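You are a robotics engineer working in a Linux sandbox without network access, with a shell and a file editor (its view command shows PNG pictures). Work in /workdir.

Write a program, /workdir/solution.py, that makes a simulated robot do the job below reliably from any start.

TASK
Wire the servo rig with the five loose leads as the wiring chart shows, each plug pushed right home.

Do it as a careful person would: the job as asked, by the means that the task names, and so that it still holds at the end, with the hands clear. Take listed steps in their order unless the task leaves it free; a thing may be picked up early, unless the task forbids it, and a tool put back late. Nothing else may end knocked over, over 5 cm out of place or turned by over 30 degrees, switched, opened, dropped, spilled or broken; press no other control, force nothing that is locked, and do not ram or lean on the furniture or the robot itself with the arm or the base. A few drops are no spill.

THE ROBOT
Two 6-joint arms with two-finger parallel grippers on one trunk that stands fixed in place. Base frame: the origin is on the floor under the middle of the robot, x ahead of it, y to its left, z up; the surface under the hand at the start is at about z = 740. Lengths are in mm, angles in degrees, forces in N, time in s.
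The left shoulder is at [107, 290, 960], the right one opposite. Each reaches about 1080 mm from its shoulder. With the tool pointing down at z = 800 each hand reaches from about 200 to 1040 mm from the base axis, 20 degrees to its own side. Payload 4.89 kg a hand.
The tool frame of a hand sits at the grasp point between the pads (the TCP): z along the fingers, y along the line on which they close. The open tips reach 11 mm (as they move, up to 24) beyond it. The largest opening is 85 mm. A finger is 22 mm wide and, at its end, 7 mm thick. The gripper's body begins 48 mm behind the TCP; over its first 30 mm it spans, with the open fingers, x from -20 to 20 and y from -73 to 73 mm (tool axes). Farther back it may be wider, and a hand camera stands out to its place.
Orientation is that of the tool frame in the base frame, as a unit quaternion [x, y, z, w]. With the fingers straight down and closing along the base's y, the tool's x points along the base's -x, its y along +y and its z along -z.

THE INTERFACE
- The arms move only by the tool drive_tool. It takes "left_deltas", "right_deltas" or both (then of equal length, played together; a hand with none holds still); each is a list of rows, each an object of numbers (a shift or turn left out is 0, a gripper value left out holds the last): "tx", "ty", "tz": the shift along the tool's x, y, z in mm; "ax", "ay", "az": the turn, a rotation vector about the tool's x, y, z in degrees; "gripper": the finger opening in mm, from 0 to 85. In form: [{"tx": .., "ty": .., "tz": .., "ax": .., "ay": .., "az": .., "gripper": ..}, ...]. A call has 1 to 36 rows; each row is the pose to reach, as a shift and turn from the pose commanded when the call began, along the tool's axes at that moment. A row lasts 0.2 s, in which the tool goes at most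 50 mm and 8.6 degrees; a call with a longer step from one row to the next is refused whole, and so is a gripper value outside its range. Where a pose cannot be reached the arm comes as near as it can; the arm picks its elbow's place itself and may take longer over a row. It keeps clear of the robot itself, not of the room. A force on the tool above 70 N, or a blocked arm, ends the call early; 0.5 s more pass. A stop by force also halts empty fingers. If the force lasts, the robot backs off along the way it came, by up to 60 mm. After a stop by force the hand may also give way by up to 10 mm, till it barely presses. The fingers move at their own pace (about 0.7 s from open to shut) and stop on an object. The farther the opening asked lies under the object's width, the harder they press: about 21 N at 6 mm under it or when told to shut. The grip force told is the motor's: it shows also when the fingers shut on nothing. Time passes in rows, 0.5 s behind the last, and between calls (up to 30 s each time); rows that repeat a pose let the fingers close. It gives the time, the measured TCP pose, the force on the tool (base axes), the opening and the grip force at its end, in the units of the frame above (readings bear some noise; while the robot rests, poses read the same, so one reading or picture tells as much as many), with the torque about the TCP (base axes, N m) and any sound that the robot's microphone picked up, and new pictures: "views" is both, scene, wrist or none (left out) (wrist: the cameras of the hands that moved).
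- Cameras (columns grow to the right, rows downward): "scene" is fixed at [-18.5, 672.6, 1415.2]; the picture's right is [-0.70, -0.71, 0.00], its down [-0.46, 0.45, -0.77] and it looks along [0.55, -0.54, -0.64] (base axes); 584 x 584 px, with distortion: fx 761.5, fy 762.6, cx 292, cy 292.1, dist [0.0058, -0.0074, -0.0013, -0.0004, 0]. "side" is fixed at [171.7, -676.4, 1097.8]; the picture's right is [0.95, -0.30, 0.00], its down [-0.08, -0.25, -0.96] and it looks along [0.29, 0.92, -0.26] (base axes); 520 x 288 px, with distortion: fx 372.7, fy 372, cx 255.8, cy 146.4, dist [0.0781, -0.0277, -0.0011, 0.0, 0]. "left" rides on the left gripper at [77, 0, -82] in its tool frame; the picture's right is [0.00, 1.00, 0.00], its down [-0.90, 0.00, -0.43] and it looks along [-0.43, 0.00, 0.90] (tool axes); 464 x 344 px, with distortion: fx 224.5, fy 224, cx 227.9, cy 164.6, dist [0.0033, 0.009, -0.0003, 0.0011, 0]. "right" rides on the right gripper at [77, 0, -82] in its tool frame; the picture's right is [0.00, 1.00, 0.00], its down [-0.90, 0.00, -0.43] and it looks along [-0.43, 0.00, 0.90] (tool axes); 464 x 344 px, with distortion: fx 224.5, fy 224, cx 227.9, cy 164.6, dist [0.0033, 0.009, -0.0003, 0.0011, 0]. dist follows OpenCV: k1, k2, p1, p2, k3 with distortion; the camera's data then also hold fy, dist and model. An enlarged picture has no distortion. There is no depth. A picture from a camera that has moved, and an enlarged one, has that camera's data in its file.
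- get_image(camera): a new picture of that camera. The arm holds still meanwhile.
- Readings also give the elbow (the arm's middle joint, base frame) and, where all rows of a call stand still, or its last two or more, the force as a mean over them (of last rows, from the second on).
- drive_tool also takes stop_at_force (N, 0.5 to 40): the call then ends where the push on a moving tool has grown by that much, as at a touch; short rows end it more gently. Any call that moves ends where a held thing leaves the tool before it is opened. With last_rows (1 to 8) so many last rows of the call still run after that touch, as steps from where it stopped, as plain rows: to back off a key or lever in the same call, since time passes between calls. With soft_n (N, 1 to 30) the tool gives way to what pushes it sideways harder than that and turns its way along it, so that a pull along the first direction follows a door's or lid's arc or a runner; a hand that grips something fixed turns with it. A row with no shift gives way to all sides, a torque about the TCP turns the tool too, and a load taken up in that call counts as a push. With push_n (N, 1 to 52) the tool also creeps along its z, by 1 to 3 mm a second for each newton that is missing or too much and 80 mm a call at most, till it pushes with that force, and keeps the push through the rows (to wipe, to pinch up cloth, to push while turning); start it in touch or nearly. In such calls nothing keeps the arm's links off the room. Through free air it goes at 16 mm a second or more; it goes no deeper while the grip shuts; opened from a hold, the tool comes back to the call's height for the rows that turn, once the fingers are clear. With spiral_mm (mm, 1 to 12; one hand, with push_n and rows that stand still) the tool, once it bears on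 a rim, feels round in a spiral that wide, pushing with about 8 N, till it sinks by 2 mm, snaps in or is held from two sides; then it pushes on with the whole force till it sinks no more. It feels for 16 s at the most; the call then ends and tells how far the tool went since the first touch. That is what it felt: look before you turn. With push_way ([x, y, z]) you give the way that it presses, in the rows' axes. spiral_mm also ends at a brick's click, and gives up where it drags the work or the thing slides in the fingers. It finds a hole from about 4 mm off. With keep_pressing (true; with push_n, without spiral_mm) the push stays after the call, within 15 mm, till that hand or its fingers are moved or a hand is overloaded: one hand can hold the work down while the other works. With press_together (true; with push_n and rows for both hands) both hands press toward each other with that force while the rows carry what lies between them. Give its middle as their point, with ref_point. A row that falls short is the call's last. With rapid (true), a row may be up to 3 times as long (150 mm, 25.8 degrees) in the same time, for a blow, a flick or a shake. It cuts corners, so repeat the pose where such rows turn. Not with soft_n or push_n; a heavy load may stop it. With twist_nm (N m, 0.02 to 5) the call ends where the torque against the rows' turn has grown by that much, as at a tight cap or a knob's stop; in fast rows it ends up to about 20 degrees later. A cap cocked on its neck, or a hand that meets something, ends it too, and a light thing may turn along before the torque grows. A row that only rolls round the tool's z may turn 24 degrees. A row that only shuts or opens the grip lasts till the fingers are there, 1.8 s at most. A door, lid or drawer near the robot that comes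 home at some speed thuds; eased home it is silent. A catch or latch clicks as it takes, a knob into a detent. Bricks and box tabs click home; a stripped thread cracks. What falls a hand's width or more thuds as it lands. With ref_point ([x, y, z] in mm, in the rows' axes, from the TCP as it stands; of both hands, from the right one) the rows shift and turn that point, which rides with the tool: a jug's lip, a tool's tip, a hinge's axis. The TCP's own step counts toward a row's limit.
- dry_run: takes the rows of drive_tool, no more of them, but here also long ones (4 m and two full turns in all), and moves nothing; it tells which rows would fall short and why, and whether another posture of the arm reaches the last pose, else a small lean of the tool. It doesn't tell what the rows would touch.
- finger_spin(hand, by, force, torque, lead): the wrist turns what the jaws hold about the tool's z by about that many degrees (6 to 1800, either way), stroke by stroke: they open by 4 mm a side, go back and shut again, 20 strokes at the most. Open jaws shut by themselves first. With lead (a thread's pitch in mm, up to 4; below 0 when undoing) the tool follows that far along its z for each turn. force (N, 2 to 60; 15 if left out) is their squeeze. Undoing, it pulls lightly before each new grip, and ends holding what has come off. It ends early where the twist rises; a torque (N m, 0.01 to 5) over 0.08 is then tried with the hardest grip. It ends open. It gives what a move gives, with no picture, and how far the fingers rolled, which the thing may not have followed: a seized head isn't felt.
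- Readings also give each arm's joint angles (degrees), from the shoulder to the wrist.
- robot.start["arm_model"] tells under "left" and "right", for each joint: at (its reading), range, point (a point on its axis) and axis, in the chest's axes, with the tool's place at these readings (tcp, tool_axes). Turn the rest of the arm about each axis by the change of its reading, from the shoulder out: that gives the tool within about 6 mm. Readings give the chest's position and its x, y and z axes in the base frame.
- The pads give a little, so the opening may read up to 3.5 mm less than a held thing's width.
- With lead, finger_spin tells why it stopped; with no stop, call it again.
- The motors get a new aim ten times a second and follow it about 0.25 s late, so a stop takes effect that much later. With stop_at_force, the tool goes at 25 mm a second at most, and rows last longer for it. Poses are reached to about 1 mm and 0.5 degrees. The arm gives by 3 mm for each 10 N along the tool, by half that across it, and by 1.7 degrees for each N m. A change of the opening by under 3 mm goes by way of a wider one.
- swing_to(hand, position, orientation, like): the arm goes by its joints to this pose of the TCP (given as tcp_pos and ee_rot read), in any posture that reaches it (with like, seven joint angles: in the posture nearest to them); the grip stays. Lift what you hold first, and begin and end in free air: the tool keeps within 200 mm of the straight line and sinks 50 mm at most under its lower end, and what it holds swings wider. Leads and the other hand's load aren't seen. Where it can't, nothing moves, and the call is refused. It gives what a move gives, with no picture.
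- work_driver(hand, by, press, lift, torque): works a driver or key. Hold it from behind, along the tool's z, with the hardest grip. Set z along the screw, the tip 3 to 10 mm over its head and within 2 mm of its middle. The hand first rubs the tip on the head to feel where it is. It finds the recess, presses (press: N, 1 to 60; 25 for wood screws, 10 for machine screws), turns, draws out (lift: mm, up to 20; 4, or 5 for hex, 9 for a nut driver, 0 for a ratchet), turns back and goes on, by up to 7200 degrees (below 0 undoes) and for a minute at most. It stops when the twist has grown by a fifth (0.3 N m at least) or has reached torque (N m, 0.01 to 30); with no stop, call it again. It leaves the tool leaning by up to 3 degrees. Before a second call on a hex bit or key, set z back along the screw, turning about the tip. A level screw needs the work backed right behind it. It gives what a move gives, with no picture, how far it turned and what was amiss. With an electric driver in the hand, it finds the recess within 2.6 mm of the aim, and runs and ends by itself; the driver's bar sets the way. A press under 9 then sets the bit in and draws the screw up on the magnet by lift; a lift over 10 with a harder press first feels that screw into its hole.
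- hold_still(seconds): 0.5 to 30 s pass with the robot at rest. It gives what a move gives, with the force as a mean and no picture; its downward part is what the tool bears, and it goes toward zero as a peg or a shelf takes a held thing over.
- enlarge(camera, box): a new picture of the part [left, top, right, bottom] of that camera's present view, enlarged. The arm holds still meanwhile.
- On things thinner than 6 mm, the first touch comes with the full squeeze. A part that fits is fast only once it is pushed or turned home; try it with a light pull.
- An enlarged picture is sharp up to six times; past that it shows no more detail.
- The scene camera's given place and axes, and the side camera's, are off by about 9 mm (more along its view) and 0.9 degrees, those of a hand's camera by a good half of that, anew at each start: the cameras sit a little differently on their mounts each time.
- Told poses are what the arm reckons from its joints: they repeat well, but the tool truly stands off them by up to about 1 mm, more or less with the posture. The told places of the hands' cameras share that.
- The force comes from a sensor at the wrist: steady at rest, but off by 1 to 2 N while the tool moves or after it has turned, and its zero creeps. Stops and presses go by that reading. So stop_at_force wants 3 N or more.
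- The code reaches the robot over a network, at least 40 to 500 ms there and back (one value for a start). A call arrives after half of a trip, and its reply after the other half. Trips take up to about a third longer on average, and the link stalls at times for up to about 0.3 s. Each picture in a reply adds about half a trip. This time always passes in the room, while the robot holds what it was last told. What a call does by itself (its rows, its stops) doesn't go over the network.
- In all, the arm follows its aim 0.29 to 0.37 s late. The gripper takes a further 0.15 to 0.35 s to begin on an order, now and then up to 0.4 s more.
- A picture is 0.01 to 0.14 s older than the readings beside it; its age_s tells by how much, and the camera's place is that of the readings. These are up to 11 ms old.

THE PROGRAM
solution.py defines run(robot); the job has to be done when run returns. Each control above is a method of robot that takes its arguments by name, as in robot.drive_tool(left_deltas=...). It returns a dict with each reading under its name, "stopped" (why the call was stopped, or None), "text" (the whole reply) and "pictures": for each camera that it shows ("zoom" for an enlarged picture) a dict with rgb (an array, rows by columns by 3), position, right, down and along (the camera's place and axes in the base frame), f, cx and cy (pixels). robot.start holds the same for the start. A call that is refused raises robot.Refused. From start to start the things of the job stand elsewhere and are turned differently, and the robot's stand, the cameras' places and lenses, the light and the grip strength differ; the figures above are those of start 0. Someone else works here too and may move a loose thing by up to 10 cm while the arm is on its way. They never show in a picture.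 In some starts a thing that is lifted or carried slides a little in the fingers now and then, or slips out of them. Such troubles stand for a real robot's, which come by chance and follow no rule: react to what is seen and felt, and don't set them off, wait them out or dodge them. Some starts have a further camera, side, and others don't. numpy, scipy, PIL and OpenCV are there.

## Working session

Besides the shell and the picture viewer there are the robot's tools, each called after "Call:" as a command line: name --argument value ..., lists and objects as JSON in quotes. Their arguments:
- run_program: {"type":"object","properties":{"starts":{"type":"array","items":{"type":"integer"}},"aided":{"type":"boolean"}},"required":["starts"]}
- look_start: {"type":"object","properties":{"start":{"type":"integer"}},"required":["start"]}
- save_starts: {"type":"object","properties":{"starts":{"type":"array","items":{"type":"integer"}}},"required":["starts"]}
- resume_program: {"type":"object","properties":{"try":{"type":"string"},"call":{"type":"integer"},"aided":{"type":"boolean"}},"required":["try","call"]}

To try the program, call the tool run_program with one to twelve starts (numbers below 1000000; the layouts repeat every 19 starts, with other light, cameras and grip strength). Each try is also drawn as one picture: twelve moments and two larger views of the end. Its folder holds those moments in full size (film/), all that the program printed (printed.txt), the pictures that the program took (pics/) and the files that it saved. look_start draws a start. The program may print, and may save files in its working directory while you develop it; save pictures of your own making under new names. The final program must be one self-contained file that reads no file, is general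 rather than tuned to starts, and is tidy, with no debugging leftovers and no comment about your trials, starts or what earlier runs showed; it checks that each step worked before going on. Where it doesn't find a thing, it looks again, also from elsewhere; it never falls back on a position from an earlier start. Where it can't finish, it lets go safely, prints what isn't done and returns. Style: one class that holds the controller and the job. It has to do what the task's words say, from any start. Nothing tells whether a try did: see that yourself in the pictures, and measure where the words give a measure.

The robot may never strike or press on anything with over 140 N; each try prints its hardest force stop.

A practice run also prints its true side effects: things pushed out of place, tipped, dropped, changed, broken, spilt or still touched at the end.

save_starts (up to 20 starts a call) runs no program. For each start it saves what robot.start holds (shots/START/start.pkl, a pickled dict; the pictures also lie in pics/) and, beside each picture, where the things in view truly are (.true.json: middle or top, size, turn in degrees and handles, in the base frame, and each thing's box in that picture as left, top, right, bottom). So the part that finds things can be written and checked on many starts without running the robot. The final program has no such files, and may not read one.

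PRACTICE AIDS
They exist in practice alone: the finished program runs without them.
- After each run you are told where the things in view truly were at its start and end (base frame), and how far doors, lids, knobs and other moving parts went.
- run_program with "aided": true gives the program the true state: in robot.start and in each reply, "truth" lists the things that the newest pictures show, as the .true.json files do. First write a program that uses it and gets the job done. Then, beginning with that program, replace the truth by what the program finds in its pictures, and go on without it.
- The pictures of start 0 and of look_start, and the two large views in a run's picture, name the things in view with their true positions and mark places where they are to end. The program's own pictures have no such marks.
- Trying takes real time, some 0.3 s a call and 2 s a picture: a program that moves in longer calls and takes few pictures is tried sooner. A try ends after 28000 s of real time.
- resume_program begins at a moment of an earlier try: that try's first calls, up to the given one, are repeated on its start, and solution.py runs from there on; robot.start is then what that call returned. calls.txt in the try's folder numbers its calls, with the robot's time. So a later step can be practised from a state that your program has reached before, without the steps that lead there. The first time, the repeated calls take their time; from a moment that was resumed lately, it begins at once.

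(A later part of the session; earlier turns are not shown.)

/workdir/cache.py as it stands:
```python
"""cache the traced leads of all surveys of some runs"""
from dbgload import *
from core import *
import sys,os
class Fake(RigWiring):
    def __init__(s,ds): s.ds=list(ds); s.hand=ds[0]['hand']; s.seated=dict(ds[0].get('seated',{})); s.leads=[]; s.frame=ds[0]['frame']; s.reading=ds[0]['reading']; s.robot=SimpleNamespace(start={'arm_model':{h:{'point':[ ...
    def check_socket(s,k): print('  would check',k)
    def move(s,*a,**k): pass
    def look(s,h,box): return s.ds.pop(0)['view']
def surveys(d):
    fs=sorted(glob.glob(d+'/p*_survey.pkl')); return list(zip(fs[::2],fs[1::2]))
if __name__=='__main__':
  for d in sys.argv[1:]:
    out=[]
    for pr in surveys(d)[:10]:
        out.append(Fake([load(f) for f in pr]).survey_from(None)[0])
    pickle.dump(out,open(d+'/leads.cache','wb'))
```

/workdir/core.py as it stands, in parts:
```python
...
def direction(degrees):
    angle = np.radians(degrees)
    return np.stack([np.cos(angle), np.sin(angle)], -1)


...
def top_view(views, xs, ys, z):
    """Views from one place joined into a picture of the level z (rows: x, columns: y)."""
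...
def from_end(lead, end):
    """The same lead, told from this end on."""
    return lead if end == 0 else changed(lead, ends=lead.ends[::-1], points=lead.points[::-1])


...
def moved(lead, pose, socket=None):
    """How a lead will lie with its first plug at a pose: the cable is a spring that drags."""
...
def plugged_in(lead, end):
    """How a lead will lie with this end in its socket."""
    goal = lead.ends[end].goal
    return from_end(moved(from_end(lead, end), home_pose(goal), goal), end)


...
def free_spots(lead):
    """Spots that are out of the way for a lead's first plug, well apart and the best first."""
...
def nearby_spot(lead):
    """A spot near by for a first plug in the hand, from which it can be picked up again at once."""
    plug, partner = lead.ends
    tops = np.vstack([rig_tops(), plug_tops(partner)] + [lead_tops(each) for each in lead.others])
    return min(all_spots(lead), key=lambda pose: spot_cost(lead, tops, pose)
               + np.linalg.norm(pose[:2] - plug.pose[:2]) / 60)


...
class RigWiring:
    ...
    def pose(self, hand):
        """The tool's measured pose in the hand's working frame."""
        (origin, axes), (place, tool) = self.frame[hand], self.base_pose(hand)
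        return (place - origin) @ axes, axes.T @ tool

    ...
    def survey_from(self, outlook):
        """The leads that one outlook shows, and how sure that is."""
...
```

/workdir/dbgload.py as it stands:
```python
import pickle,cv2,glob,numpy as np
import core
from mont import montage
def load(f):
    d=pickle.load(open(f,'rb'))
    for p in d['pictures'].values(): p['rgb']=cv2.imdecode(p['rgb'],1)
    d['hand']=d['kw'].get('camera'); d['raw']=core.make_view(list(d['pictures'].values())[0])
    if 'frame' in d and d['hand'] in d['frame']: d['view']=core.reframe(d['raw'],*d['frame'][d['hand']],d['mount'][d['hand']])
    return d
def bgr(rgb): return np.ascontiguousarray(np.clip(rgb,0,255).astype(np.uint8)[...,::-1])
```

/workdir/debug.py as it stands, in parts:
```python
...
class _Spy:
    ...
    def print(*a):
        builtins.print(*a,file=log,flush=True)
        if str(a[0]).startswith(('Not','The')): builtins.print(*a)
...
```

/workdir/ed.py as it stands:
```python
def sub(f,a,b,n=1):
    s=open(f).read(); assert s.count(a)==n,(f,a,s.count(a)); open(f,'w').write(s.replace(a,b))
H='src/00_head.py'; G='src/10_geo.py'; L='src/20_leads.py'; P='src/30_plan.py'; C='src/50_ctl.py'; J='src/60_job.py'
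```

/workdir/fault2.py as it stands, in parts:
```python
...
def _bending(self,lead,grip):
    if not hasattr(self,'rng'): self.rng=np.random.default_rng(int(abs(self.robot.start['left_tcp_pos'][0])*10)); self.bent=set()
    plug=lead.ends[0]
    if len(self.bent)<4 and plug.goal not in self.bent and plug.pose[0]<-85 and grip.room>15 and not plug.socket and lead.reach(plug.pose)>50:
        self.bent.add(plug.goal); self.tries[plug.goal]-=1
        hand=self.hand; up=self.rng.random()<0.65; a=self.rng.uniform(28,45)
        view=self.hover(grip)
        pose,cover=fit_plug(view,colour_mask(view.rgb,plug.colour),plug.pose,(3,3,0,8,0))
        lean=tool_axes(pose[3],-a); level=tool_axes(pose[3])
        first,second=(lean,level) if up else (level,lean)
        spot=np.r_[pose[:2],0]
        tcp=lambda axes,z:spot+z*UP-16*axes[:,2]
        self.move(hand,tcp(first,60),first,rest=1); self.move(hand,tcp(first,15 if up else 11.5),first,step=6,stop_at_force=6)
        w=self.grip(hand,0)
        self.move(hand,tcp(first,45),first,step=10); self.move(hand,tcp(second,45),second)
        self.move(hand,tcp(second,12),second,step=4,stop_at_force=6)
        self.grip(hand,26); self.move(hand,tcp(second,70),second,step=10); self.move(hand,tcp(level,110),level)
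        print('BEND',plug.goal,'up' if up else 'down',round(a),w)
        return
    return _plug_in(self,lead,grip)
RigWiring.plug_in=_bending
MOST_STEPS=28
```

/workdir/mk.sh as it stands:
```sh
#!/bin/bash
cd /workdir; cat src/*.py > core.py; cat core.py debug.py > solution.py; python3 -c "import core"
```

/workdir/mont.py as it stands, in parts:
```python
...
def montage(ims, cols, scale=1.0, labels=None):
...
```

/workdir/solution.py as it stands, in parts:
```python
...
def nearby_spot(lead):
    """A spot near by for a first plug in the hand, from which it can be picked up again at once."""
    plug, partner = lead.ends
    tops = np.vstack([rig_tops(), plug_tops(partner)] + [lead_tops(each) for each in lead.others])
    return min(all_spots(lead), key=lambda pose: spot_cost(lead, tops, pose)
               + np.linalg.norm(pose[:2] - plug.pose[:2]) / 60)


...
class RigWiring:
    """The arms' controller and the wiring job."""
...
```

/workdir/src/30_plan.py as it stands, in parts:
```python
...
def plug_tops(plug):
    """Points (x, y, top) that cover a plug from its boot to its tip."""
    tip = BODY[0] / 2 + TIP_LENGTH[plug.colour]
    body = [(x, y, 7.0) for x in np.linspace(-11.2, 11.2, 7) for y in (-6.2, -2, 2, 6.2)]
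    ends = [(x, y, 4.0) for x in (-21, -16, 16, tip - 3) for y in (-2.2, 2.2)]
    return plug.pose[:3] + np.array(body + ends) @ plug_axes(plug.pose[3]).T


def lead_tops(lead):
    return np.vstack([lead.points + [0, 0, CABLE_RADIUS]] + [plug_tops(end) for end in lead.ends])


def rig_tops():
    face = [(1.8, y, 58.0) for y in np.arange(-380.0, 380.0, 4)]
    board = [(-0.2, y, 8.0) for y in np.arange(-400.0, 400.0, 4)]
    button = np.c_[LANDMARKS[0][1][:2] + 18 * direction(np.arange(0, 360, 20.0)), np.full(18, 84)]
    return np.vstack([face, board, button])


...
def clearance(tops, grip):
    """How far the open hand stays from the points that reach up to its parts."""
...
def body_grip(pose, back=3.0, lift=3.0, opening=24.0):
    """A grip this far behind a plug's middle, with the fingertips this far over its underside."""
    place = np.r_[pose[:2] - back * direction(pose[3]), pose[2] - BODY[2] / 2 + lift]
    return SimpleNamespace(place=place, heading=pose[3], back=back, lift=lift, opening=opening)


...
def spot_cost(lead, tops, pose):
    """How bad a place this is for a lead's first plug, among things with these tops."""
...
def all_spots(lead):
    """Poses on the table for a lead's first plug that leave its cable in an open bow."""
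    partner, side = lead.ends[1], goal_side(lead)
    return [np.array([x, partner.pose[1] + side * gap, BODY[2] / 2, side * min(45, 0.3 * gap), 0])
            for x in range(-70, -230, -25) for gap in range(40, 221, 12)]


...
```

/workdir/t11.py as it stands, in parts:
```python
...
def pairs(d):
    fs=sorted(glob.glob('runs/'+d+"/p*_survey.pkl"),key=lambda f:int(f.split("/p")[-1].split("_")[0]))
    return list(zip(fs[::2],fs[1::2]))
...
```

```bash
cd /workdir; export OMP_NUM_THREADS=1 OPENBLAS_NUM_THREADS=1; cat > t34.py <<'E'
from cache import *
from t11 import pairs
import sys
np.set_printoptions(suppress=True,precision=0)
ims=[]
for arg in sys.argv[1:]:
    d,k,goal=arg.split(':'); ds=[load(f) for f in pairs(d)[int(k)]]
    leads,_=Fake(ds).survey_from(None)
    top=top_view([x['view'] for x in ds],np.arange(-330,30.),np.arange(-440,460.),4.0); im=bgr(top.rgb)
    px=lambda p:np.int32(np.c_[np.atleast_2d(p)[:,1]+440,np.atleast_2d(p)[:,0]+330])
    for l in leads:
        for e in (0,1):
            lead=from_end(l,e)
            if lead.ends[0].goal!=goal: continue
            c=plugged_in(lead,0); s=nearby_spot(c); a=moved(c,s); o=free_spots(lead)[0]
            print(arg,'partner',lead.ends[1].pose[[0,1,3]],'->',c.ends[1].pose[[0,1,3]],'spot',s[[0,1,3]],'old',o[[0,1,3]])
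            cv2.polylines(im,[px(c.points)],False,(0,160,0),1); cv2.polylines(im,[px(a.points)],False,(255,0,255),2)
            for p,col in ((s,(255,0,255)),(a.ends[1].pose,(255,0,255)),(o,(0,0,0))):
                q=px(np.array([p[:2]-13*direction(p[3]),p[:2]+13*direction(p[3])])); cv2.line(im,tuple(map(int,q[0])),tuple(map(int,q[1])),col,8 if col[0] else 3)
    ims.append(im[::-1,::-1].copy())
cv2.imwrite('v/a.png',montage(ims,2,0.8))
E
python3 t34.py "034_start17:2:CONTROLLER POWER" "031_start2473:4:CONTROLLER POWER" "031_start2473:3:CONTROLLER STOP" "031_start2473:11:ELBOW OUT" "031_start2473:12:WRIST IN" "031_start2473:13:SHOULDER IN" "031_start2473:14:CONTROLLER BUS" "031_start2473:10:SHOULDER OUT" "031_start2473:2:STOP" "031_start2473:9:ELBOW IN"
```

```text
survey: blue margin 19 [16, 14, 13]
034_start17:2:CONTROLLER POWER partner [-71. 345.  28.] -> [-73. 315.  63.] spot [-95. 179. -41.] old [-95. 269. -23.]
031_start2473:4:CONTROLLER POWER partner [-13. 235.   0.] -> [-13. 235.   0.] spot [-70.  75. -45.] old [-170.   75.  -45.]
031_start2473:3:CONTROLLER STOP partner [-13. 335.   0.] -> [-13. 335.   0.] spot [-95. 127. -45.] old [-195.  127.  -45.]
survey: blue margin 7 [15, 46, 14]
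031_start2473:11:ELBOW OUT partner [-121. -324.  -18.] -> [-111. -334.  -48.] spot [ -70. -258.   23.] old [-195. -188.   41.]
survey: blue margin 3 [14, 45, 16]
031_start2473:12:WRIST IN partner [ -13. -224.    0.] -> [ -13. -224.    0.] spot [ -70. -276.  -16.] old [ -70. -372.  -44.]
survey: blue margin 6 [15, 47, 29]
031_start2473:13:SHOULDER IN partner [-79.   4.  26.] -> [-79.   6.  19.] spot [ -70. -130.  -41.] old [-195.  -72.  -23.]
survey: blue margin 6 [27, 25, 18]
031_start2473:14:CONTROLLER BUS partner [-13. -66.   0.] -> [-13. -66.  -0.] spot [-70.  22.  26.] old [-170.   94.   45.]
031_start2473:10:SHOULDER OUT partner [ -13. -186.    0.] -> [ -13. -186.   -0.] spot [ -70. -134.   16.] old [-220. -146.   12.]
031_start2473:2:STOP partner [-106.   52.   -7.] -> [-104.   69.  -58.] spot [-120.  229.   45.] old [-195.  104.   16.]
031_start2473:9:ELBOW IN partner [-176.  -96.  -10.] -> [-167.  -73.   76.] spot [ -70. -173.  -30.] old [-220. -160.  -19.]
```

View /workdir/v/a.png

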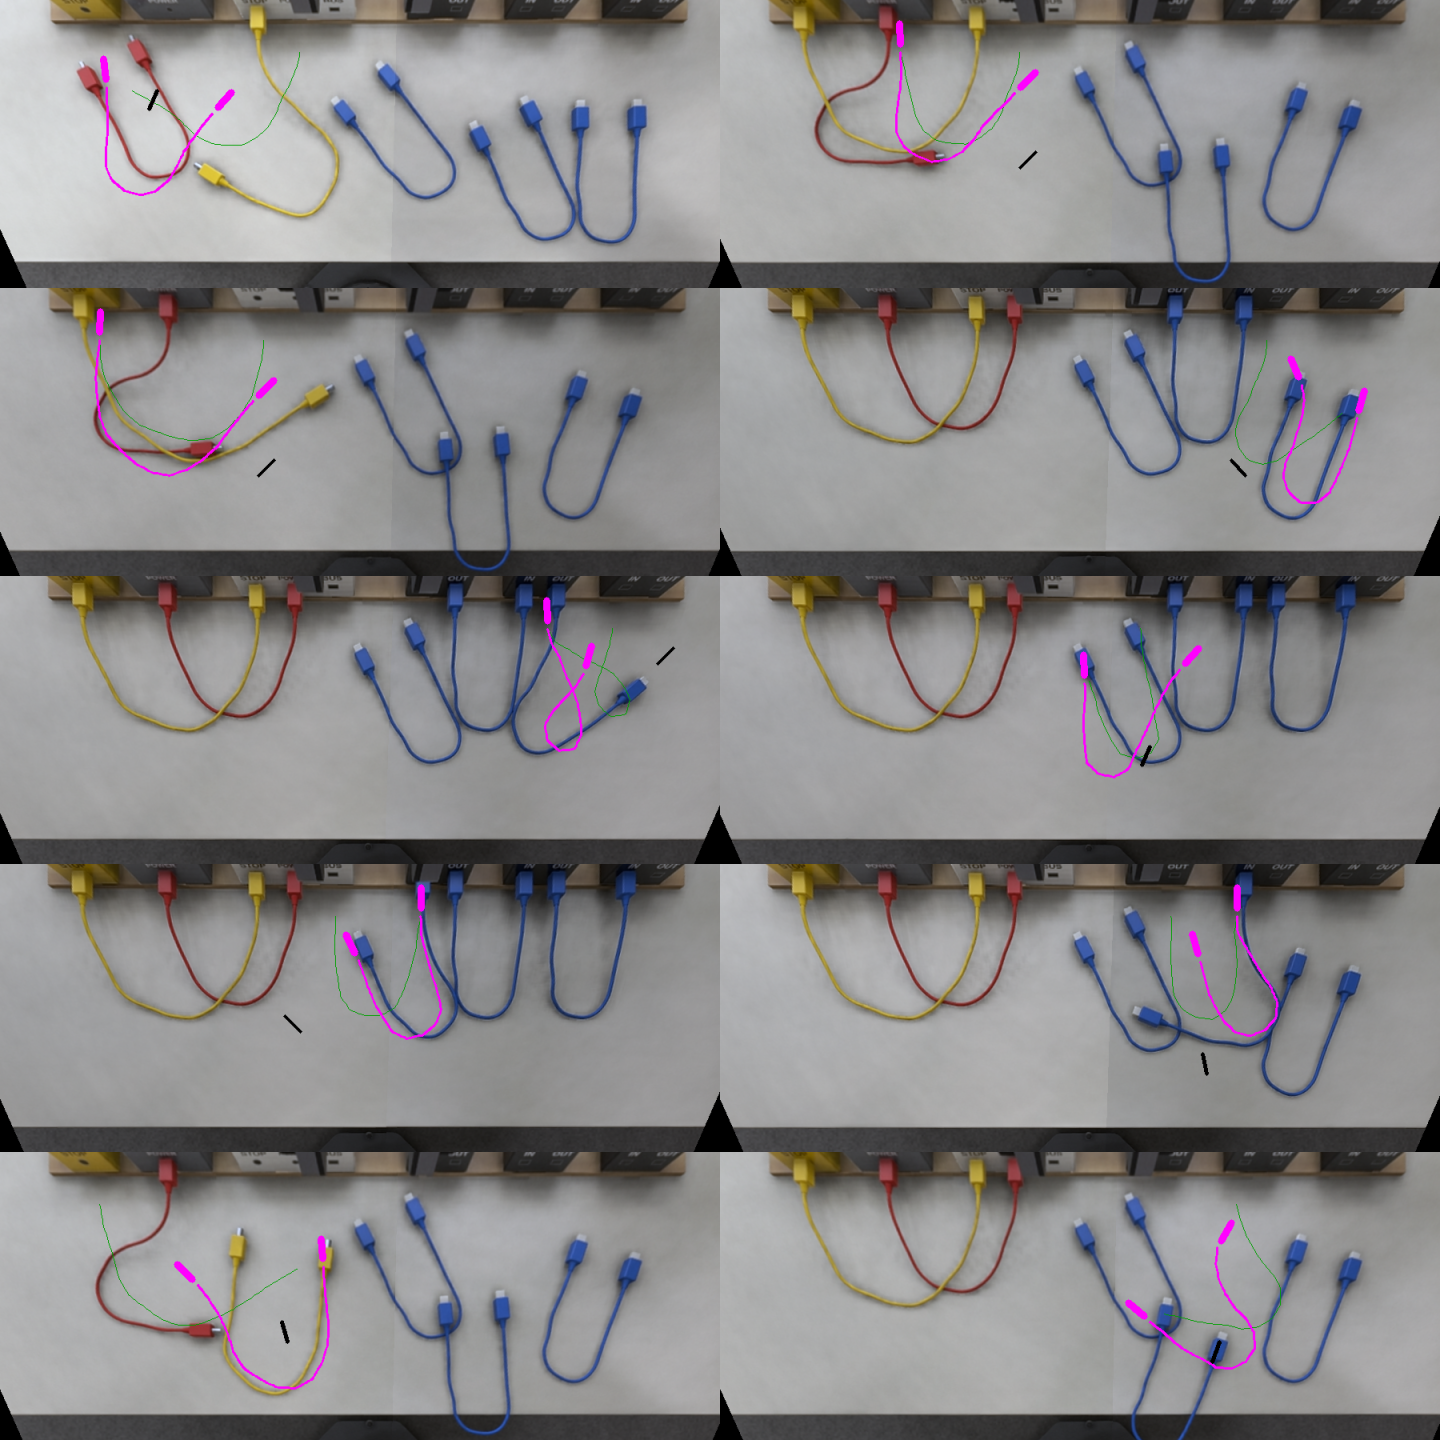

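```bash
cd /workdir; export OMP_NUM_THREADS=1 OPENBLAS_NUM_THREADS=1; sed -n 1,103p src/30_plan.py; cat > t35.py <<'E'
from cache import *
from t11 import pairs
np.set_printoptions(suppress=True,precision=0)
ds=[load(f) for f in pairs('031_start2473')[13]]
leads,_=Fake(ds).survey_from(None)
lead=[from_end(l,e) for l in leads for e in (0,1) if l.ends[e].goal=='SHOULDER IN'][0]
for o in lead.others: print([e.goal for e in o.ends],o.points[::12].tolist() and np.round(o.points[::15]).tolist())
c=plugged_in(lead,0)
tops=np.vstack([rig_tops(), plug_tops(c.ends[1])] + [lead_tops(each) for each in c.others])
for p in all_spots(c):
    if p[0]>-100 and p[1]>-145: print(p[[0,1,3]],round(clearance(tops,body_grip(p,opening=28)),1),round(spot_cost(c,tops,p),1))
E
python3 t35.py
```

```text
# ---------------------------------------------------------------- room for the hand

def home_pose(socket):
    return np.array([-BODY[0] / 2, SOCKETS[socket][0], SOCKET_HEIGHT, 0.0, 0.0])


def home_boot(socket):
    return home_pose(socket)[:2] + [BOOT_END, 0]


def distances(points, others):
    """Level distances from each of some points to each of some others."""
    return cdist(points[:, :2], others[:, :2])


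def cable_heights(ends, count):
    """How high two plugs hold up the points of the cable between them."""
    reach = np.arange(count) * TRACE_STEP
    height = np.full(count, CABLE_RADIUS)
    for end, distance in zip(ends, (reach, reach[::-1])):
        rise = end.pose[2] - CABLE_RADIUS
        share = np.minimum(distance / (45.0 * rise ** 0.25), 1)
        height += rise * (1 - share) ** 3 * (1 + 3 * share)
    return height


def cable_points(top, lead):
    """A traced cable's points in space."""
    height = cable_heights(lead.ends, len(lead.course))
    share = (top.place[2] - height) / (top.place[2] - top.z)
    return np.c_[top.place[:2] + (lead.course - top.place[:2]) * share[:, None], height]


def from_end(lead, end):
    """The same lead, told from this end on."""
    return lead if end == 0 else changed(lead, ends=lead.ends[::-1], points=lead.points[::-1])


def ends_in(lead):
    return sum(end.socket is not None for end in lead.ends)


def plug_tops(plug):
    """Points (x, y, top) that cover a plug from its boot to its tip."""
    tip = BODY[0] / 2 + TIP_LENGTH[plug.colour]
    body = [(x, y, 7.0) for x in np.linspace(-11.2, 11.2, 7) for y in (-6.2, -2, 2, 6.2)]
    ends = [(x, y, 4.0) for x in (-21, -16, 16, tip - 3) for y in (-2.2, 2.2)]
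    return plug.pose[:3] + np.array(body + ends) @ plug_axes(plug.pose[3]).T


def lead_tops(lead):
    return np.vstack([lead.points + [0, 0, CABLE_RADIUS]] + [plug_tops(end) for end in lead.ends])


def rig_tops():
    face = [(1.8, y, 58.0) for y in np.arange(-380.0, 380.0, 4)]
    board = [(-0.2, y, 8.0) for y in np.arange(-400.0, 400.0, 4)]
    button = np.c_[LANDMARKS[0][1][:2] + 18 * direction(np.arange(0, 360, 20.0)), np.full(18, 84)]
    return np.vstack([face, board, button])


def lies_on(other, lead):
    """Whether another lead's cable was seen to pass over this one's cable or plugs anywhere."""
    crossings, count = ndimage.label(cdist(other.course, lead.course) < 2.9, np.ones((3, 3)))
    places = [np.nonzero(crossings == k + 1) for k in range(count)]
    on_plugs = [other.glow[distances(other.points, plug_tops(end)).min(1) < 2.9]
                for end in lead.ends]
    return (any(other.glow[theirs].min() > lead.glow[mine].min() for theirs, mine in places)
            or any(len(glow) and glow.min() > 0.3 for glow in on_plugs))


def draped_tops(other, lead):
    """The tops of another lead, with its cable raised wherever it may lie across this one."""
    below, tops, count = lead_tops(lead), lead_tops(other), len(other.points)
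    if other.number not in lead.under:
        return tops
    below = below[below[:, 2] < 16]
    humps = np.where(distances(other.points, below) < 2.9, below[:, 2], 0).max(1) + 2 * CABLE_RADIUS
    apart = abs(np.arange(count)[:, None] - np.arange(count)) * TRACE_STEP
    tops[:count, 2] = np.maximum(tops[:count, 2], (humps - 0.2 * apart).max(1))
    return tops


def own_tops(lead):
    """What the hand may meet at a lead's first plug, apart from other leads."""
    return np.vstack([rig_tops(), lead.points[6:] + [0, 0, CABLE_RADIUS], plug_tops(lead.ends[1])])


def clearance(tops, grip):
    """How far the open hand stays from the points that reach up to its parts."""
    local = (tops[:, :2] - grip.place[:2]) @ turn("z", grip.heading)[:2, :2]
    least = 100.0
    for back, front, side, bottom in HAND_OUTLINE:
        tall = local[tops[:, 2] > grip.place[2] + bottom - 0.5]
        beyond = np.c_[np.maximum(back - tall[:, 0], tall[:, 0] - front),
                       abs(tall[:, 1]) - side - grip.opening / 2]
        gaps = np.linalg.norm(np.maximum(beyond, 0), axis=1) + np.minimum(beyond.max(1), 0)
        least = min(least, gaps.min(initial=np.inf) - CABLE_RADIUS)
    return least


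survey: blue margin 6 [15, 47, 29]
['STOP', 'CONTROLLER STOP'] [[-36.0, 335.0, 30.0], [-79.0, 335.0, 8.0], [-129.0, 310.0, 2.0], [-157.0, 257.0, 2.0], [-154.0, 199.0, 2.0], [-110.0, 160.0, 2.0], [-63.0, 134.0, 22.0]]
['BATTERY POWER', 'CONTROLLER POWER'] [[-36.0, 235.0, 30.0], [-80.0, 232.0, 8.0], [-129.0, 204.0, 2.0], [-144.0, 148.0, 2.0], [-101.0, 109.0, 3.0], [-55.0, 88.0, 25.0]]
['ELBOW IN', 'SHOULDER OUT'] [[-36.0, -186.0, 30.0], [-82.0, -188.0, 8.0], [-139.0, -180.0, 2.0], [-160.0, -131.0, 2.0], [-115.0, -93.0, 2.0]]
['ELBOW OUT', 'WRIST IN'] [[-36.0, -224.0, 30.0], [-83.0, -229.0, 8.0], [-140.0, -233.0, 2.0], [-159.0, -284.0, 2.0], [-106.0, -308.0, 2.0], [-58.0, -307.0, 23.0]]
[-70. -34. -12.] 3.7 10.0
[-70. -46. -16.] -1.5 12.2
[-70. -58. -19.] -8.4 11.2
[-70. -70. -23.] -12.1 10.3
[-70. -82. -26.] -10.7 10.4
[-70. -94. -30.] -4.8 10.4
[ -70. -106.  -34.] 4.8 6.7
[ -70. -118.  -37.] 17.4 2.8
[ -70. -130.  -41.] 30.1 1.5
[ -70. -142.  -44.] 21.7 2.3
[-95. -34. -12.] -0.0 12.4
[-95. -46. -16.] 10.4 6.1
[-95. -58. -19.] 0.4 10.2
[-95. -70. -23.] -6.3 10.5
[-95. -82. -26.] -12.5 10.5
[-95. -94. -30.] -11.1 10.6
[ -95. -106.  -34.] -2.6 10.6
[ -95. -118.  -37.] 7.5 5.6
[ -95. -130.  -41.] 19.0 2.7
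[ -95. -142.  -44.] 21.8 2.4
```

```bash
cd /workdir; python3 - <<'E'
from ed import *
sub(P,'''    return min(all_spots(lead), key=lambda pose: spot_cost(lead, tops, pose)
               + np.linalg.norm(pose[:2] - plug.pose[:2]) / 60)
''','''
    def cost(pose):
        way, gap = np.linalg.norm(pose[:2] - plug.pose[:2]), abs(pose[1] - partner.pose[1])
        return spot_cost(lead, tops, pose) + way / 60 + max(0, 80 - gap) / 15

    return min(all_spots(lead), key=cost)
''')
s=open('fault2.py').read().replace('len(self.bent)<4','len(self.bent)<2').replace('MOST_STEPS=28','MOST_STEPS=30')
s+='''
_bring=RigWiring.bring_to_socket
def _faking(self,lead,held):
    ok=_bring(self,lead,held)
    self.fakes=getattr(self,'fakes',0)
    if ok and self.fakes<5 and self.rng.random()<0.4:
        self.fakes+=1; print('FAKE'); return False
    return ok
RigWiring.bring_to_socket=_faking
'''
open('fault3.py','w').write(s)
E
./mk.sh; cat fault3.py >> solution.py; python3 -c "import solution"
```

```text
(no output)
```

Call:
run_program --starts '[17,5,2473,13,15,18]' --aided true

```text
start 17: the program ran to its end; ended at 868 s after 458 calls; force stops 0; side effects: none; picture: runs/037_start17/film.png
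truly, at the start (base frame, mm): yellow lead middle [355.0, 161.0, 743.0]; yellow plug middle [470.0, 197.0, 747.0], turned -99.0 degrees; yellow plug middle [452.0, 89.0, 747.0], turned -99.0 degrees; red lead middle [371.0, 272.0, 743.0]; red plug middle [438.0, 346.0, 747.0], turned -62.0 degrees; red plug middle [470.0, 284.0, 747.0], turned -62.0 degrees; blue lead middle [345.0, -57.0, 743.0]; blue plug middle [395.0, 29.0, 747.0], turned -51.0 degrees; blue plug middle [439.0, -26.0, 747.0], turned -51.0 degrees; blue lead middle [295.0, -212.0, 743.0]; blue plug middle [363.0, -139.0, 747.0], turned -64.0 degrees; blue plug middle [394.0, -202.0, 747.0], turned -64.0 degrees; blue lead middle [295.0, -299.0, 743.0]; blue plug middle [387.0, -263.0, 747.0], turned -89.0 degrees; blue plug middle [388.0, -333.0, 747.0], turned -89.0 degrees; rig stop button middle [548.0, 335.0, 813.0], slid to -0.0 (shut 0.0, open 5.0)
truly, at the end (base frame, mm): yellow lead middle [399.0, 230.0, 756.0]; yellow plug middle [497.0, 335.0, 770.0], turned -90.0 degrees; yellow plug middle [497.0, 130.0, 770.0], turned -90.0 degrees; red lead middle [409.0, 161.0, 758.0]; red plug middle [497.0, 235.0, 770.0], turned -90.0 degrees; red plug middle [497.0, 85.0, 770.0], turned -90.0 degrees; blue lead middle [406.0, -13.0, 755.0]; blue plug middle [496.0, 40.0, 770.0], turned -90.0 degrees; blue plug middle [496.0, -66.0, 770.0], turned -90.0 degrees; blue lead middle [405.0, -146.0, 755.0]; blue plug middle [496.0, -104.0, 769.0], turned -90.0 degrees; blue plug middle [496.0, -186.0, 770.0], turned -90.0 degrees; blue lead middle [405.0, -265.0, 756.0]; blue plug middle [496.0, -224.0, 770.0], turned -90.0 degrees; blue plug middle [496.0, -306.0, 770.0], turned -90.0 degrees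; rig stop button middle [548.0, 335.0, 813.0], slid to -0.0 (shut 0.0, open 5.0)
truly, parts that move: rig stop button slides from 0 (shut) to 5 (open) mm: -0 at the start, -0 to -0 on the way, -0 at the end
The rig is wired as the chart shows.

start 5: the program ran to its end; ended at 1750 s after 743 calls; force stops 0; side effects: sv bus1 lead a on the floor; sv bus1 lead b on the floor; picture: runs/037_start5/film.png
truly, at the start (base frame, mm): yellow lead middle [312.0, 143.0, 743.0]; yellow plug middle [427.0, 179.0, 747.0], turned -100.0 degrees; yellow plug middle [408.0, 70.0, 747.0], turned -100.0 degrees; red lead middle [363.0, 248.0, 743.0]; red plug middle [444.0, 307.0, 747.0], turned -74.0 degrees; red plug middle [463.0, 239.0, 747.0], turned -74.0 degrees; blue lead middle [390.0, 12.0, 743.0]; blue plug middle [487.0, 34.0, 747.0], turned -98.0 degrees; blue plug middle [477.0, -36.0, 747.0], turned -98.0 degrees; blue lead middle [379.0, -147.0, 743.0]; blue plug middle [478.0, -139.0, 747.0], turned -106.0 degrees; blue plug middle [459.0, -206.0, 747.0], turned -106.0 degrees; blue lead middle [299.0, -186.0, 744.0]; blue plug middle [394.0, -153.0, 747.0], turned -92.0 degrees; blue plug middle [389.0, -224.0, 747.0], turned -91.0 degrees; rig stop button middle [548.0, 335.0, 813.0], slid to -0.0 (shut 0.0, open 5.0)
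truly, at the end (base frame, mm): yellow lead middle [399.0, 234.0, 756.0]; yellow plug middle [497.0, 335.0, 770.0], turned -90.0 degrees; yellow plug middle [497.0, 130.0, 770.0], turned -90.0 degrees; red lead middle [409.0, 162.0, 760.0]; red plug middle [497.0, 235.0, 770.0], turned -90.0 degrees; red plug middle [497.0, 85.0, 770.0], turned -90.0 degrees; blue lead middle [309.0, 150.0, 5.0]; blue plug middle [225.0, 222.0, 10.0], turned -114.0 degrees; blue plug middle [215.0, 111.0, 7.0], turned -97.0 degrees; blue lead middle [405.0, -146.0, 755.0]; blue plug middle [496.0, -104.0, 770.0], turned -90.0 degrees; blue plug middle [496.0, -186.0, 770.0], turned -90.0 degrees; blue lead middle [404.0, -266.0, 765.0]; blue plug middle [496.0, -224.0, 770.0], turned -90.0 degrees; blue plug middle [496.0, -306.0, 770.0], turned -90.0 degrees; rig stop button middle [548.0, 335.0, 813.0], slid to -0.0 (shut 0.0, open 5.0)
truly, parts that move: rig stop button slides from 0 (shut) to 5 (open) mm: -0 at the start, -0 to -0 on the way, -0 at the end
Not done: no plug is home in CONTROLLER BUS, SHOULDER IN.

start 2473: the program ran to its end; ended at 839 s after 486 calls; force stops 0; side effects: none; picture: runs/037_start2473/film.png
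truly, at the start (base frame, mm): yellow lead middle [354.0, 120.0, 743.0]; yellow plug middle [468.0, 160.0, 747.0], turned -98.0 degrees; yellow plug middle [453.0, 51.0, 747.0], turned -98.0 degrees; red lead middle [433.0, 308.0, 743.0]; red plug middle [533.0, 307.0, 747.0], turned -110.0 degrees; red plug middle [509.0, 242.0, 747.0], turned -110.0 degrees; blue lead middle [413.0, -70.0, 743.0]; blue plug middle [481.0, 3.0, 747.0], turned -63.0 degrees; blue plug middle [512.0, -60.0, 747.0], turned -63.0 degrees; blue lead middle [295.0, -141.0, 743.0]; blue plug middle [384.0, -97.0, 747.0], turned -85.0 degrees; blue plug middle [391.0, -167.0, 747.0], turned -85.0 degrees; blue lead middle [361.0, -263.0, 743.0]; blue plug middle [461.0, -259.0, 747.0], turned -108.0 degrees; blue plug middle [439.0, -326.0, 747.0], turned -108.0 degrees; rig stop button middle [598.0, 335.0, 813.0], slid to -0.0 (shut 0.0, open 5.0)
truly, at the end (base frame, mm): yellow lead middle [455.0, 211.0, 757.0]; yellow plug middle [547.0, 335.0, 770.0], turned -90.0 degrees; yellow plug middle [547.0, 130.0, 770.0], turned -90.0 degrees; red lead middle [464.0, 179.0, 759.0]; red plug middle [547.0, 235.0, 770.0], turned -90.0 degrees; red plug middle [547.0, 86.0, 770.0], turned -92.0 degrees; blue lead middle [456.0, -13.0, 756.0]; blue plug middle [546.0, 40.0, 770.0], turned -90.0 degrees; blue plug middle [546.0, -66.0, 770.0], turned -90.0 degrees; blue lead middle [455.0, -147.0, 755.0]; blue plug middle [546.0, -104.0, 769.0], turned -90.0 degrees; blue plug middle [546.0, -186.0, 770.0], turned -90.0 degrees; blue lead middle [455.0, -265.0, 755.0]; blue plug middle [546.0, -224.0, 770.0], turned -90.0 degrees; blue plug middle [546.0, -306.0, 770.0], turned -90.0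 degrees; rig stop button middle [598.0, 335.0, 813.0], slid to -0.0 (shut 0.0, open 5.0)
truly, parts that move: rig stop button slides from 0 (shut) to 5 (open) mm: -0 at the start, -0 to -0 on the way, -0 at the end
The rig is wired as the chart shows.

start 13: the program ran to its end; ended at 853 s after 473 calls; force stops 0; side effects: none; picture: runs/037_start13/film.png
truly, at the start (base frame, mm): yellow lead middle [310.0, 115.0, 744.0]; yellow plug middle [411.0, 183.0, 747.0], turned -84.0 degrees; yellow plug middle [424.0, 73.0, 747.0], turned -83.0 degrees; red lead middle [360.0, 314.0, 743.0]; red plug middle [451.0, 356.0, 747.0], turned -86.0 degrees; red plug middle [456.0, 286.0, 747.0], turned -86.0 degrees; blue lead middle [358.0, 44.0, 743.0]; blue plug middle [456.0, 27.0, 747.0], turned -120.0 degrees; blue plug middle [420.0, -33.0, 747.0], turned -120.0 degrees; blue lead middle [327.0, -157.0, 743.0]; blue plug middle [414.0, -109.0, 747.0], turned -82.0 degrees; blue plug middle [424.0, -179.0, 747.0], turned -82.0 degrees; blue lead middle [314.0, -306.0, 743.0]; blue plug middle [387.0, -239.0, 747.0], turned -68.0 degrees; blue plug middle [413.0, -303.0, 747.0], turned -68.0 degrees; rig stop button middle [548.0, 335.0, 813.0], slid to -0.0 (shut 0.0, open 5.0)
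truly, at the end (base frame, mm): yellow lead middle [399.0, 233.0, 754.0]; yellow plug middle [497.0, 335.0, 770.0], turned -90.0 degrees; yellow plug middle [497.0, 130.0, 770.0], turned -90.0 degrees; red lead middle [410.0, 161.0, 755.0]; red plug middle [496.0, 235.0, 769.0], turned -90.0 degrees; red plug middle [497.0, 85.0, 770.0], turned -90.0 degrees; blue lead middle [406.0, -13.0, 756.0]; blue plug middle [496.0, 40.0, 770.0], turned -90.0 degrees; blue plug middle [496.0, -66.0, 770.0], turned -90.0 degrees; blue lead middle [405.0, -145.0, 756.0]; blue plug middle [496.0, -104.0, 770.0], turned -90.0 degrees; blue plug middle [496.0, -186.0, 770.0], turned -90.0 degrees; blue lead middle [405.0, -265.0, 756.0]; blue plug middle [496.0, -224.0, 770.0], turned -90.0 degrees; blue plug middle [496.0, -306.0, 770.0], turned -90.0 degrees; rig stop button middle [548.0, 335.0, 813.0], slid to -0.0 (shut 0.0, open 5.0)
truly, parts that move: rig stop button slides from 0 (shut) to 5 (open) mm: -0 at the start, -0 to -0 on the way, -0 at the end
The rig is wired as the chart shows.

start 15: the program ran to its end; ended at 893 s after 477 calls; force stops 0; side effects: none; picture: runs/037_start15/film.png
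truly, at the start (base frame, mm): yellow lead middle [333.0, 120.0, 744.0]; yellow plug middle [435.0, 189.0, 747.0], turned -82.0 degrees; yellow plug middle [445.0, 77.0, 747.0], turned -84.0 degrees; red lead middle [379.0, 226.0, 743.0]; red plug middle [435.0, 308.0, 747.0], turned -55.0 degrees; red plug middle [476.0, 251.0, 747.0], turned -55.0 degrees; blue lead middle [354.0, -12.0, 743.0]; blue plug middle [445.0, 29.0, 747.0], turned -86.0 degrees; blue plug middle [450.0, -40.0, 747.0], turned -86.0 degrees; blue lead middle [381.0, -177.0, 743.0]; blue plug middle [469.0, -131.0, 747.0], turned -83.0 degrees; blue plug middle [478.0, -200.0, 747.0], turned -82.0 degrees; blue lead middle [310.0, -339.0, 743.0]; blue plug middle [387.0, -275.0, 747.0], turned -71.0 degrees; blue plug middle [410.0, -342.0, 747.0], turned -71.0 degrees; rig stop button middle [548.0, 335.0, 813.0], slid to -0.0 (shut 0.0, open 5.0)
truly, at the end (base frame, mm): yellow lead middle [399.0, 231.0, 753.0]; yellow plug middle [497.0, 335.0, 769.0], turned -90.0 degrees; yellow plug middle [497.0, 130.0, 770.0], turned -90.0 degrees; red lead middle [409.0, 160.0, 758.0]; red plug middle [497.0, 235.0, 770.0], turned -90.0 degrees; red plug middle [497.0, 85.0, 770.0], turned -90.0 degrees; blue lead middle [406.0, -13.0, 756.0]; blue plug middle [496.0, 40.0, 770.0], turned -90.0 degrees; blue plug middle [496.0, -66.0, 770.0], turned -90.0 degrees; blue lead middle [405.0, -145.0, 756.0]; blue plug middle [496.0, -104.0, 770.0], turned -90.0 degrees; blue plug middle [496.0, -186.0, 770.0], turned -90.0 degrees; blue lead middle [403.0, -265.0, 765.0]; blue plug middle [496.0, -224.0, 770.0], turned -90.0 degrees; blue plug middle [496.0, -306.0, 770.0], turned -90.0 degrees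; rig stop button middle [548.0, 335.0, 813.0], slid to -0.0 (shut 0.0, open 5.0)
truly, parts that move: rig stop button slides from 0 (shut) to 5 (open) mm: -0 at the start, -0 to -0 on the way, -0 at the end
The rig is wired as the chart shows.

start 18: the program ran to its end; ended at 1121 s after 578 calls; force stops 0; side effects: none; picture: runs/037_start18/film.png
truly, at the start (base frame, mm): yellow lead middle [351.0, 156.0, 743.0]; yellow plug middle [463.0, 202.0, 747.0], turned -94.0 degrees; yellow plug middle [454.0, 93.0, 747.0], turned -94.0 degrees; red lead middle [326.0, 342.0, 743.0]; red plug middle [426.0, 342.0, 747.0], turned -111.0 degrees; red plug middle [402.0, 276.0, 747.0], turned -111.0 degrees; blue lead middle [380.0, -23.0, 743.0]; blue plug middle [464.0, 29.0, 747.0], turned -79.0 degrees; blue plug middle [478.0, -40.0, 747.0], turned -79.0 degrees; blue lead middle [364.0, -156.0, 743.0]; blue plug middle [449.0, -103.0, 747.0], turned -78.0 degrees; blue plug middle [462.0, -171.0, 747.0], turned -78.0 degrees; blue lead middle [331.0, -314.0, 743.0]; blue plug middle [422.0, -273.0, 747.0], turned -87.0 degrees; blue plug middle [426.0, -343.0, 747.0], turned -87.0 degrees; rig stop button middle [548.0, 335.0, 813.0], slid to -0.0 (shut 0.0, open 5.0)
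truly, at the end (base frame, mm): yellow lead middle [399.0, 230.0, 754.0]; yellow plug middle [497.0, 335.0, 770.0], turned -90.0 degrees; yellow plug middle [497.0, 130.0, 770.0], turned -90.0 degrees; red lead middle [409.0, 161.0, 762.0]; red plug middle [497.0, 235.0, 770.0], turned -90.0 degrees; red plug middle [497.0, 85.0, 770.0], turned -90.0 degrees; blue lead middle [406.0, -18.0, 755.0]; blue plug middle [496.0, 40.0, 770.0], turned -90.0 degrees; blue plug middle [496.0, -66.0, 770.0], turned -90.0 degrees; blue lead middle [405.0, -145.0, 756.0]; blue plug middle [496.0, -104.0, 770.0], turned -90.0 degrees; blue plug middle [496.0, -186.0, 770.0], turned -90.0 degrees; blue lead middle [404.0, -265.0, 762.0]; blue plug middle [496.0, -224.0, 770.0], turned -90.0 degrees; blue plug middle [496.0, -306.0, 770.0], turned -90.0 degrees; rig stop button middle [548.0, 335.0, 813.0], slid to -0.0 (shut 0.0, open 5.0)
truly, parts that move: rig stop button slides from 0 (shut) to 5 (open) mm: -0 at the start, -0 to -0 on the way, -0 at the end
The rig is wired as the chart shows.
```

```bash
cd /workdir; python3 lg.py runs/037_start* | sed 's/\[STOPPED [0-9]* move<_bending[^]]*\] //g'; grep -h "  eased" runs/037_start*/log.txt | head -12
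```

```text
037_start13 CPOWER> EIN [FAKE] EIN SOUT [high] EOUT [BEND ELBOW OUT down 34] EOUT WIN BAT [BEND BATTERY POWER up 31] BAT [TILT hover 96] [TILT seen_in_hand 96] [TILT seen_in_hand 96] [STOPPED 208 insert<plug_in<_bending<take_step stopped in] [spiral] STOP [FAKE] CBUS [FAKE] CBUS [FAKE] SIN [FAKE] SIN CBUS [TILT hover 87] [high] STOP CSTOP CPOWER(s2.2)!NF [pull] [STOPPED 417 move<reach_down<draw_out<take_step stopped in] [w 3.2] CPOWER(s2.3) [The rig is wired as]
037_start15 STOP> EIN SOUT [FAKE] SOUT BAT> EOUT [BEND ELBOW OUT up 42] EOUT [TILT hover 107] [TILT seen_in_hand 106] [TILT seen_in_hand 106] [FAKE] EOUT [TILT hover 106] WIN CSTOP [slide -1.0] [FAKE] CSTOP [TILT seen_in_hand 93] [FAKE] STOP [STOPPED 280 move<stroke_flat<pick<plug_in stopped in] [stroked 1.2 0.0] [FAKE] CPOWER> CSTOP STOP [high] SIN CBUS BAT CPOWER [The rig is wired as]
037_start17 [survey: blue margin 19 [15,] STOP> [STOPPED 48 move<lay_down<lay_aside<take_step stopped in] CSTOP CPOWER BAT [TILT seen_in_hand 98] [slide -1.8] [STOPPED 114 move<lay_down<plug_in<_bending stopped in] BAT [BEND BATTERY POWER down 35] BAT [FAKE] STOP [BEND STOP up 38 16.0] STOP [TILT hover 102] [high] [TILT seen_in_hand 101] [nosnap] [high] [STOPPED 194 move<lay_down<plug_in<_bending stopped in] [chk STOP inf] BAT STOP SIN [TILT seen_in_hand 93] [FAKE] SIN CBUS [high] EIN SOUT [high] EOUT WIN [FAKE] WIN [The rig is wired as]
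037_start18 STOP> SOUT [FAKE] EIN SOUT EOUT [BEND ELBOW OUT up 36] EOUT [TILT hover 101] [TILT seen_in_hand 102] [TILT seen_in_hand 102] [FAKE] EOUT [TILT hover 100] WIN SIN [FAKE] CBUS SIN CSTOP [FAKE] CSTOP CPOWER [BEND CONTROLLER POWER up 36] CPOWER [TILT hover 101] [TILT seen_in_hand 101] [TILT seen_in_hand 101] [STOPPED 352 insert<plug_in<_bending<take_step stopped in] [spiral] [chk CPOWER 1.9] CPOWER [TILT hover 93] [nosnap] [chk CPOWER inf] STOP>!NF [pull] [STOPPED 387 move<reach_down<draw_out<take_step stopped in] [down 1.7] [w 3.2] CBUS> [chk CBUS inf] [survey: blue margin 20 [27,] CPOWER [TILT hover 98] [survey: blue margin 24 [28,] STOP> [high] [survey: blue margin 20 [29,] BAT CBUS STOP [FAKE] STOP [The rig is wired as]
037_start2473 CPOWER> BAT [BEND BATTERY POWER up 37] EOUT [BEND ELBOW OUT down 44] EOUT WIN [high] [FAKE] WIN [TILT seen_in_hand 93] BAT [TILT hover 102] [TILT seen_in_hand 102] [TILT seen_in_hand 102] [nosnap] [STOPPED 176 move<lay_down<plug_in<_bending stopped in] [chk BAT inf] BAT [TILT hover 100] [FAKE] BAT [TILT hover 97] CPOWER [high] [TILT seen_in_hand 93] CSTOP STOP(s1.5) [FAKE] STOP(s1.5) [TILT hover 84] EIN [FAKE] EIN [survey: blue margin 24 [27,] SOUT [TILT seen_in_hand 94] SIN [FAKE] SIN CBUS [The rig is wired as]
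037_start5 EOUT> STOP CSTOP [high] [FAKE] [high] SIN> CSTOP [BEND CONTROLLER STOP up 44] CSTOP [TILT hover 106] [high] SOUT EIN [FAKE] EIN [FAKE] WIN [BEND WRIST IN up 44] WIN [TILT hover 107] [TILT seen_in_hand 107] [TILT seen_in_hand 106] [nosnap] [STOPPED 261 move<lay_down<plug_in<_bending stopped in] [chk WIN inf] EIN [high] [FAKE] [high] CBUS [FAKE] SIN>!NF [pull] [STOPPED 316 move<hover<draw_out<take_step stopped in] [TILT hover 103] [survey: blue 4 plugs] CBUS>(r-12.7)!NF CBUS>(r-12.7)!NF CBUS>(r-12.7)!NF WIN [TILT hover 106] [stroked -2.2 2.7] [survey: blue 4 plugs] SIN>(r-12.6)!NF CBUS>(r-12.6)!NF CBUS>(r-12.6)!NF CBUS>(r-12.6)!NF EOUT> [survey: blue 4 plugs] CBUS>(r-12.4)!NF CBUS>(r-12.4)!NF CBUS>(r-12.4)!NF EIN [survey: blue 4 plugs] CBUS>(r-12.6)!NF CBUS>(r-12.6)!NF CBUS>(r-12.6)!NF EOUT [survey: blue 4 plugs] [survey: blue margin 175 [23,] CBUS>(r-12.2)!NF CBUS>(r-12.2)!NF CBUS>(r-12.2)!NF SIN>(r-12.5)!NF CPOWER(s1.5) [survey: blue 4 plugs] [survey: blue 4 plugs] [survey: blue margin 172 [21,] [survey: blue margin 179 [26,] CBUS>!NF SIN>!NF CBUS>!NF CBUS>!NF BAT [survey: blue 4 plugs] [survey: blue 4 plugs] SIN>(r-12.8)!NF SIN>(r-12.8)!NF SIN>(r-12.8)!NF SIN(r-12.8)!NF STOP> [chk STOP inf] [survey: blue 4 plugs] [survey: blue 4 plugs] SIN>(r-11.8)!NF SIN>(r-11.8)!NF SIN>(r-11.8)!NF STOP [survey: blue 4 plugs] [survey: blue 4 plugs] SIN>(r-12.6)!NF SIN>(r-12.6)!NF SIN>(r-12.6)!NF SIN(r-12.6)!NF BAT> [chk BAT inf] [survey: blue 4 plugs] [survey: blue 4 plugs] SIN>(r-12.2)!NF SIN>(r-12.2)!NF SIN>(r-12.2)!NF BAT [survey: blue 4 plugs] [survey: blue 4 plugs] SIN>(r-12.4)!NF SIN>(r-12.4)!NF SIN>(r-12.4)!NF SIN(r-12.4)!NF SOUT> [chk SOUT inf] [survey: blue 4 plugs] CBUS>(r-10.2)!NF CBUS>(r-10.2)!NF CBUS>(r-10.2)!NF SOUT [survey: blue 4 plugs] CBUS>(r-12.6)!NF SIN>(r-12.7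)!NF CBUS>(r-12.6)!NF CBUS>(r-12.6)!NF CBUS(r-12.6)!NF SIN>(r-12.7)!NF CPOWER> [chk CPOWER inf] [survey: blue 4 plugs] [survey: blue 4 plugs] [survey: blue margin 999 [21,] CBUS>!NF CBUS>!NF CBUS>!NF SIN>!NF SIN>!NF CPOWER [survey: blue 4 plugs] [survey: blue 4 plugs] SIN>(r-12.6)!NF SIN>(r-12.6)!NF SIN>(r-12.6)!NF SIN(r-12.6)!NF CBUS>(r-12.2)!NF WIN> [chk WIN inf] [survey: blue margin 22 [25,] CBUS>(r-11.2)!NF CBUS>(r-11.2)!NF CBUS>(r-11.2)!NF SIN>(r-12.3)!NF SIN>(r-12.3)!NF WIN [TILT hover 102] [Not done: no plug is]
  eased [0.2 0.1 0.1] [-4.2 -1.1  1.4]
  eased [ 0.1 -0.2  0.1] [-0.1  1.3 -1.4]
  eased [ 0.7 -0.3 -0.3] [-3.  -0.2 -0.4]
  eased [ 0.  -0.2  0.1] [-4.6 -2.4  0.3]
  eased [ 0.4  0.1 -3.2] [-2.7 -0.6  0.4]
  eased [ 0.3 -0.1  0.2] [-2.5 -0.9  0.2]
  eased [0.9 0.1 0.1] [-0.5  0.3 -0.5]
  eased [0.3 0.  0.3] [-3.9 -2.   0.8]
  eased [ 0.2  0.2 -0.4] [0.4 3.  2.4]
  eased [ 0.2 -0.4  1.6] [ 0.3 -0.2 -0.1]
  eased [-0.4  0.2 -0.1] [1.9 5.1 3.4]
  eased [ 0.4 -0.3 -0.4] [-1.   3.  -0.3]
```

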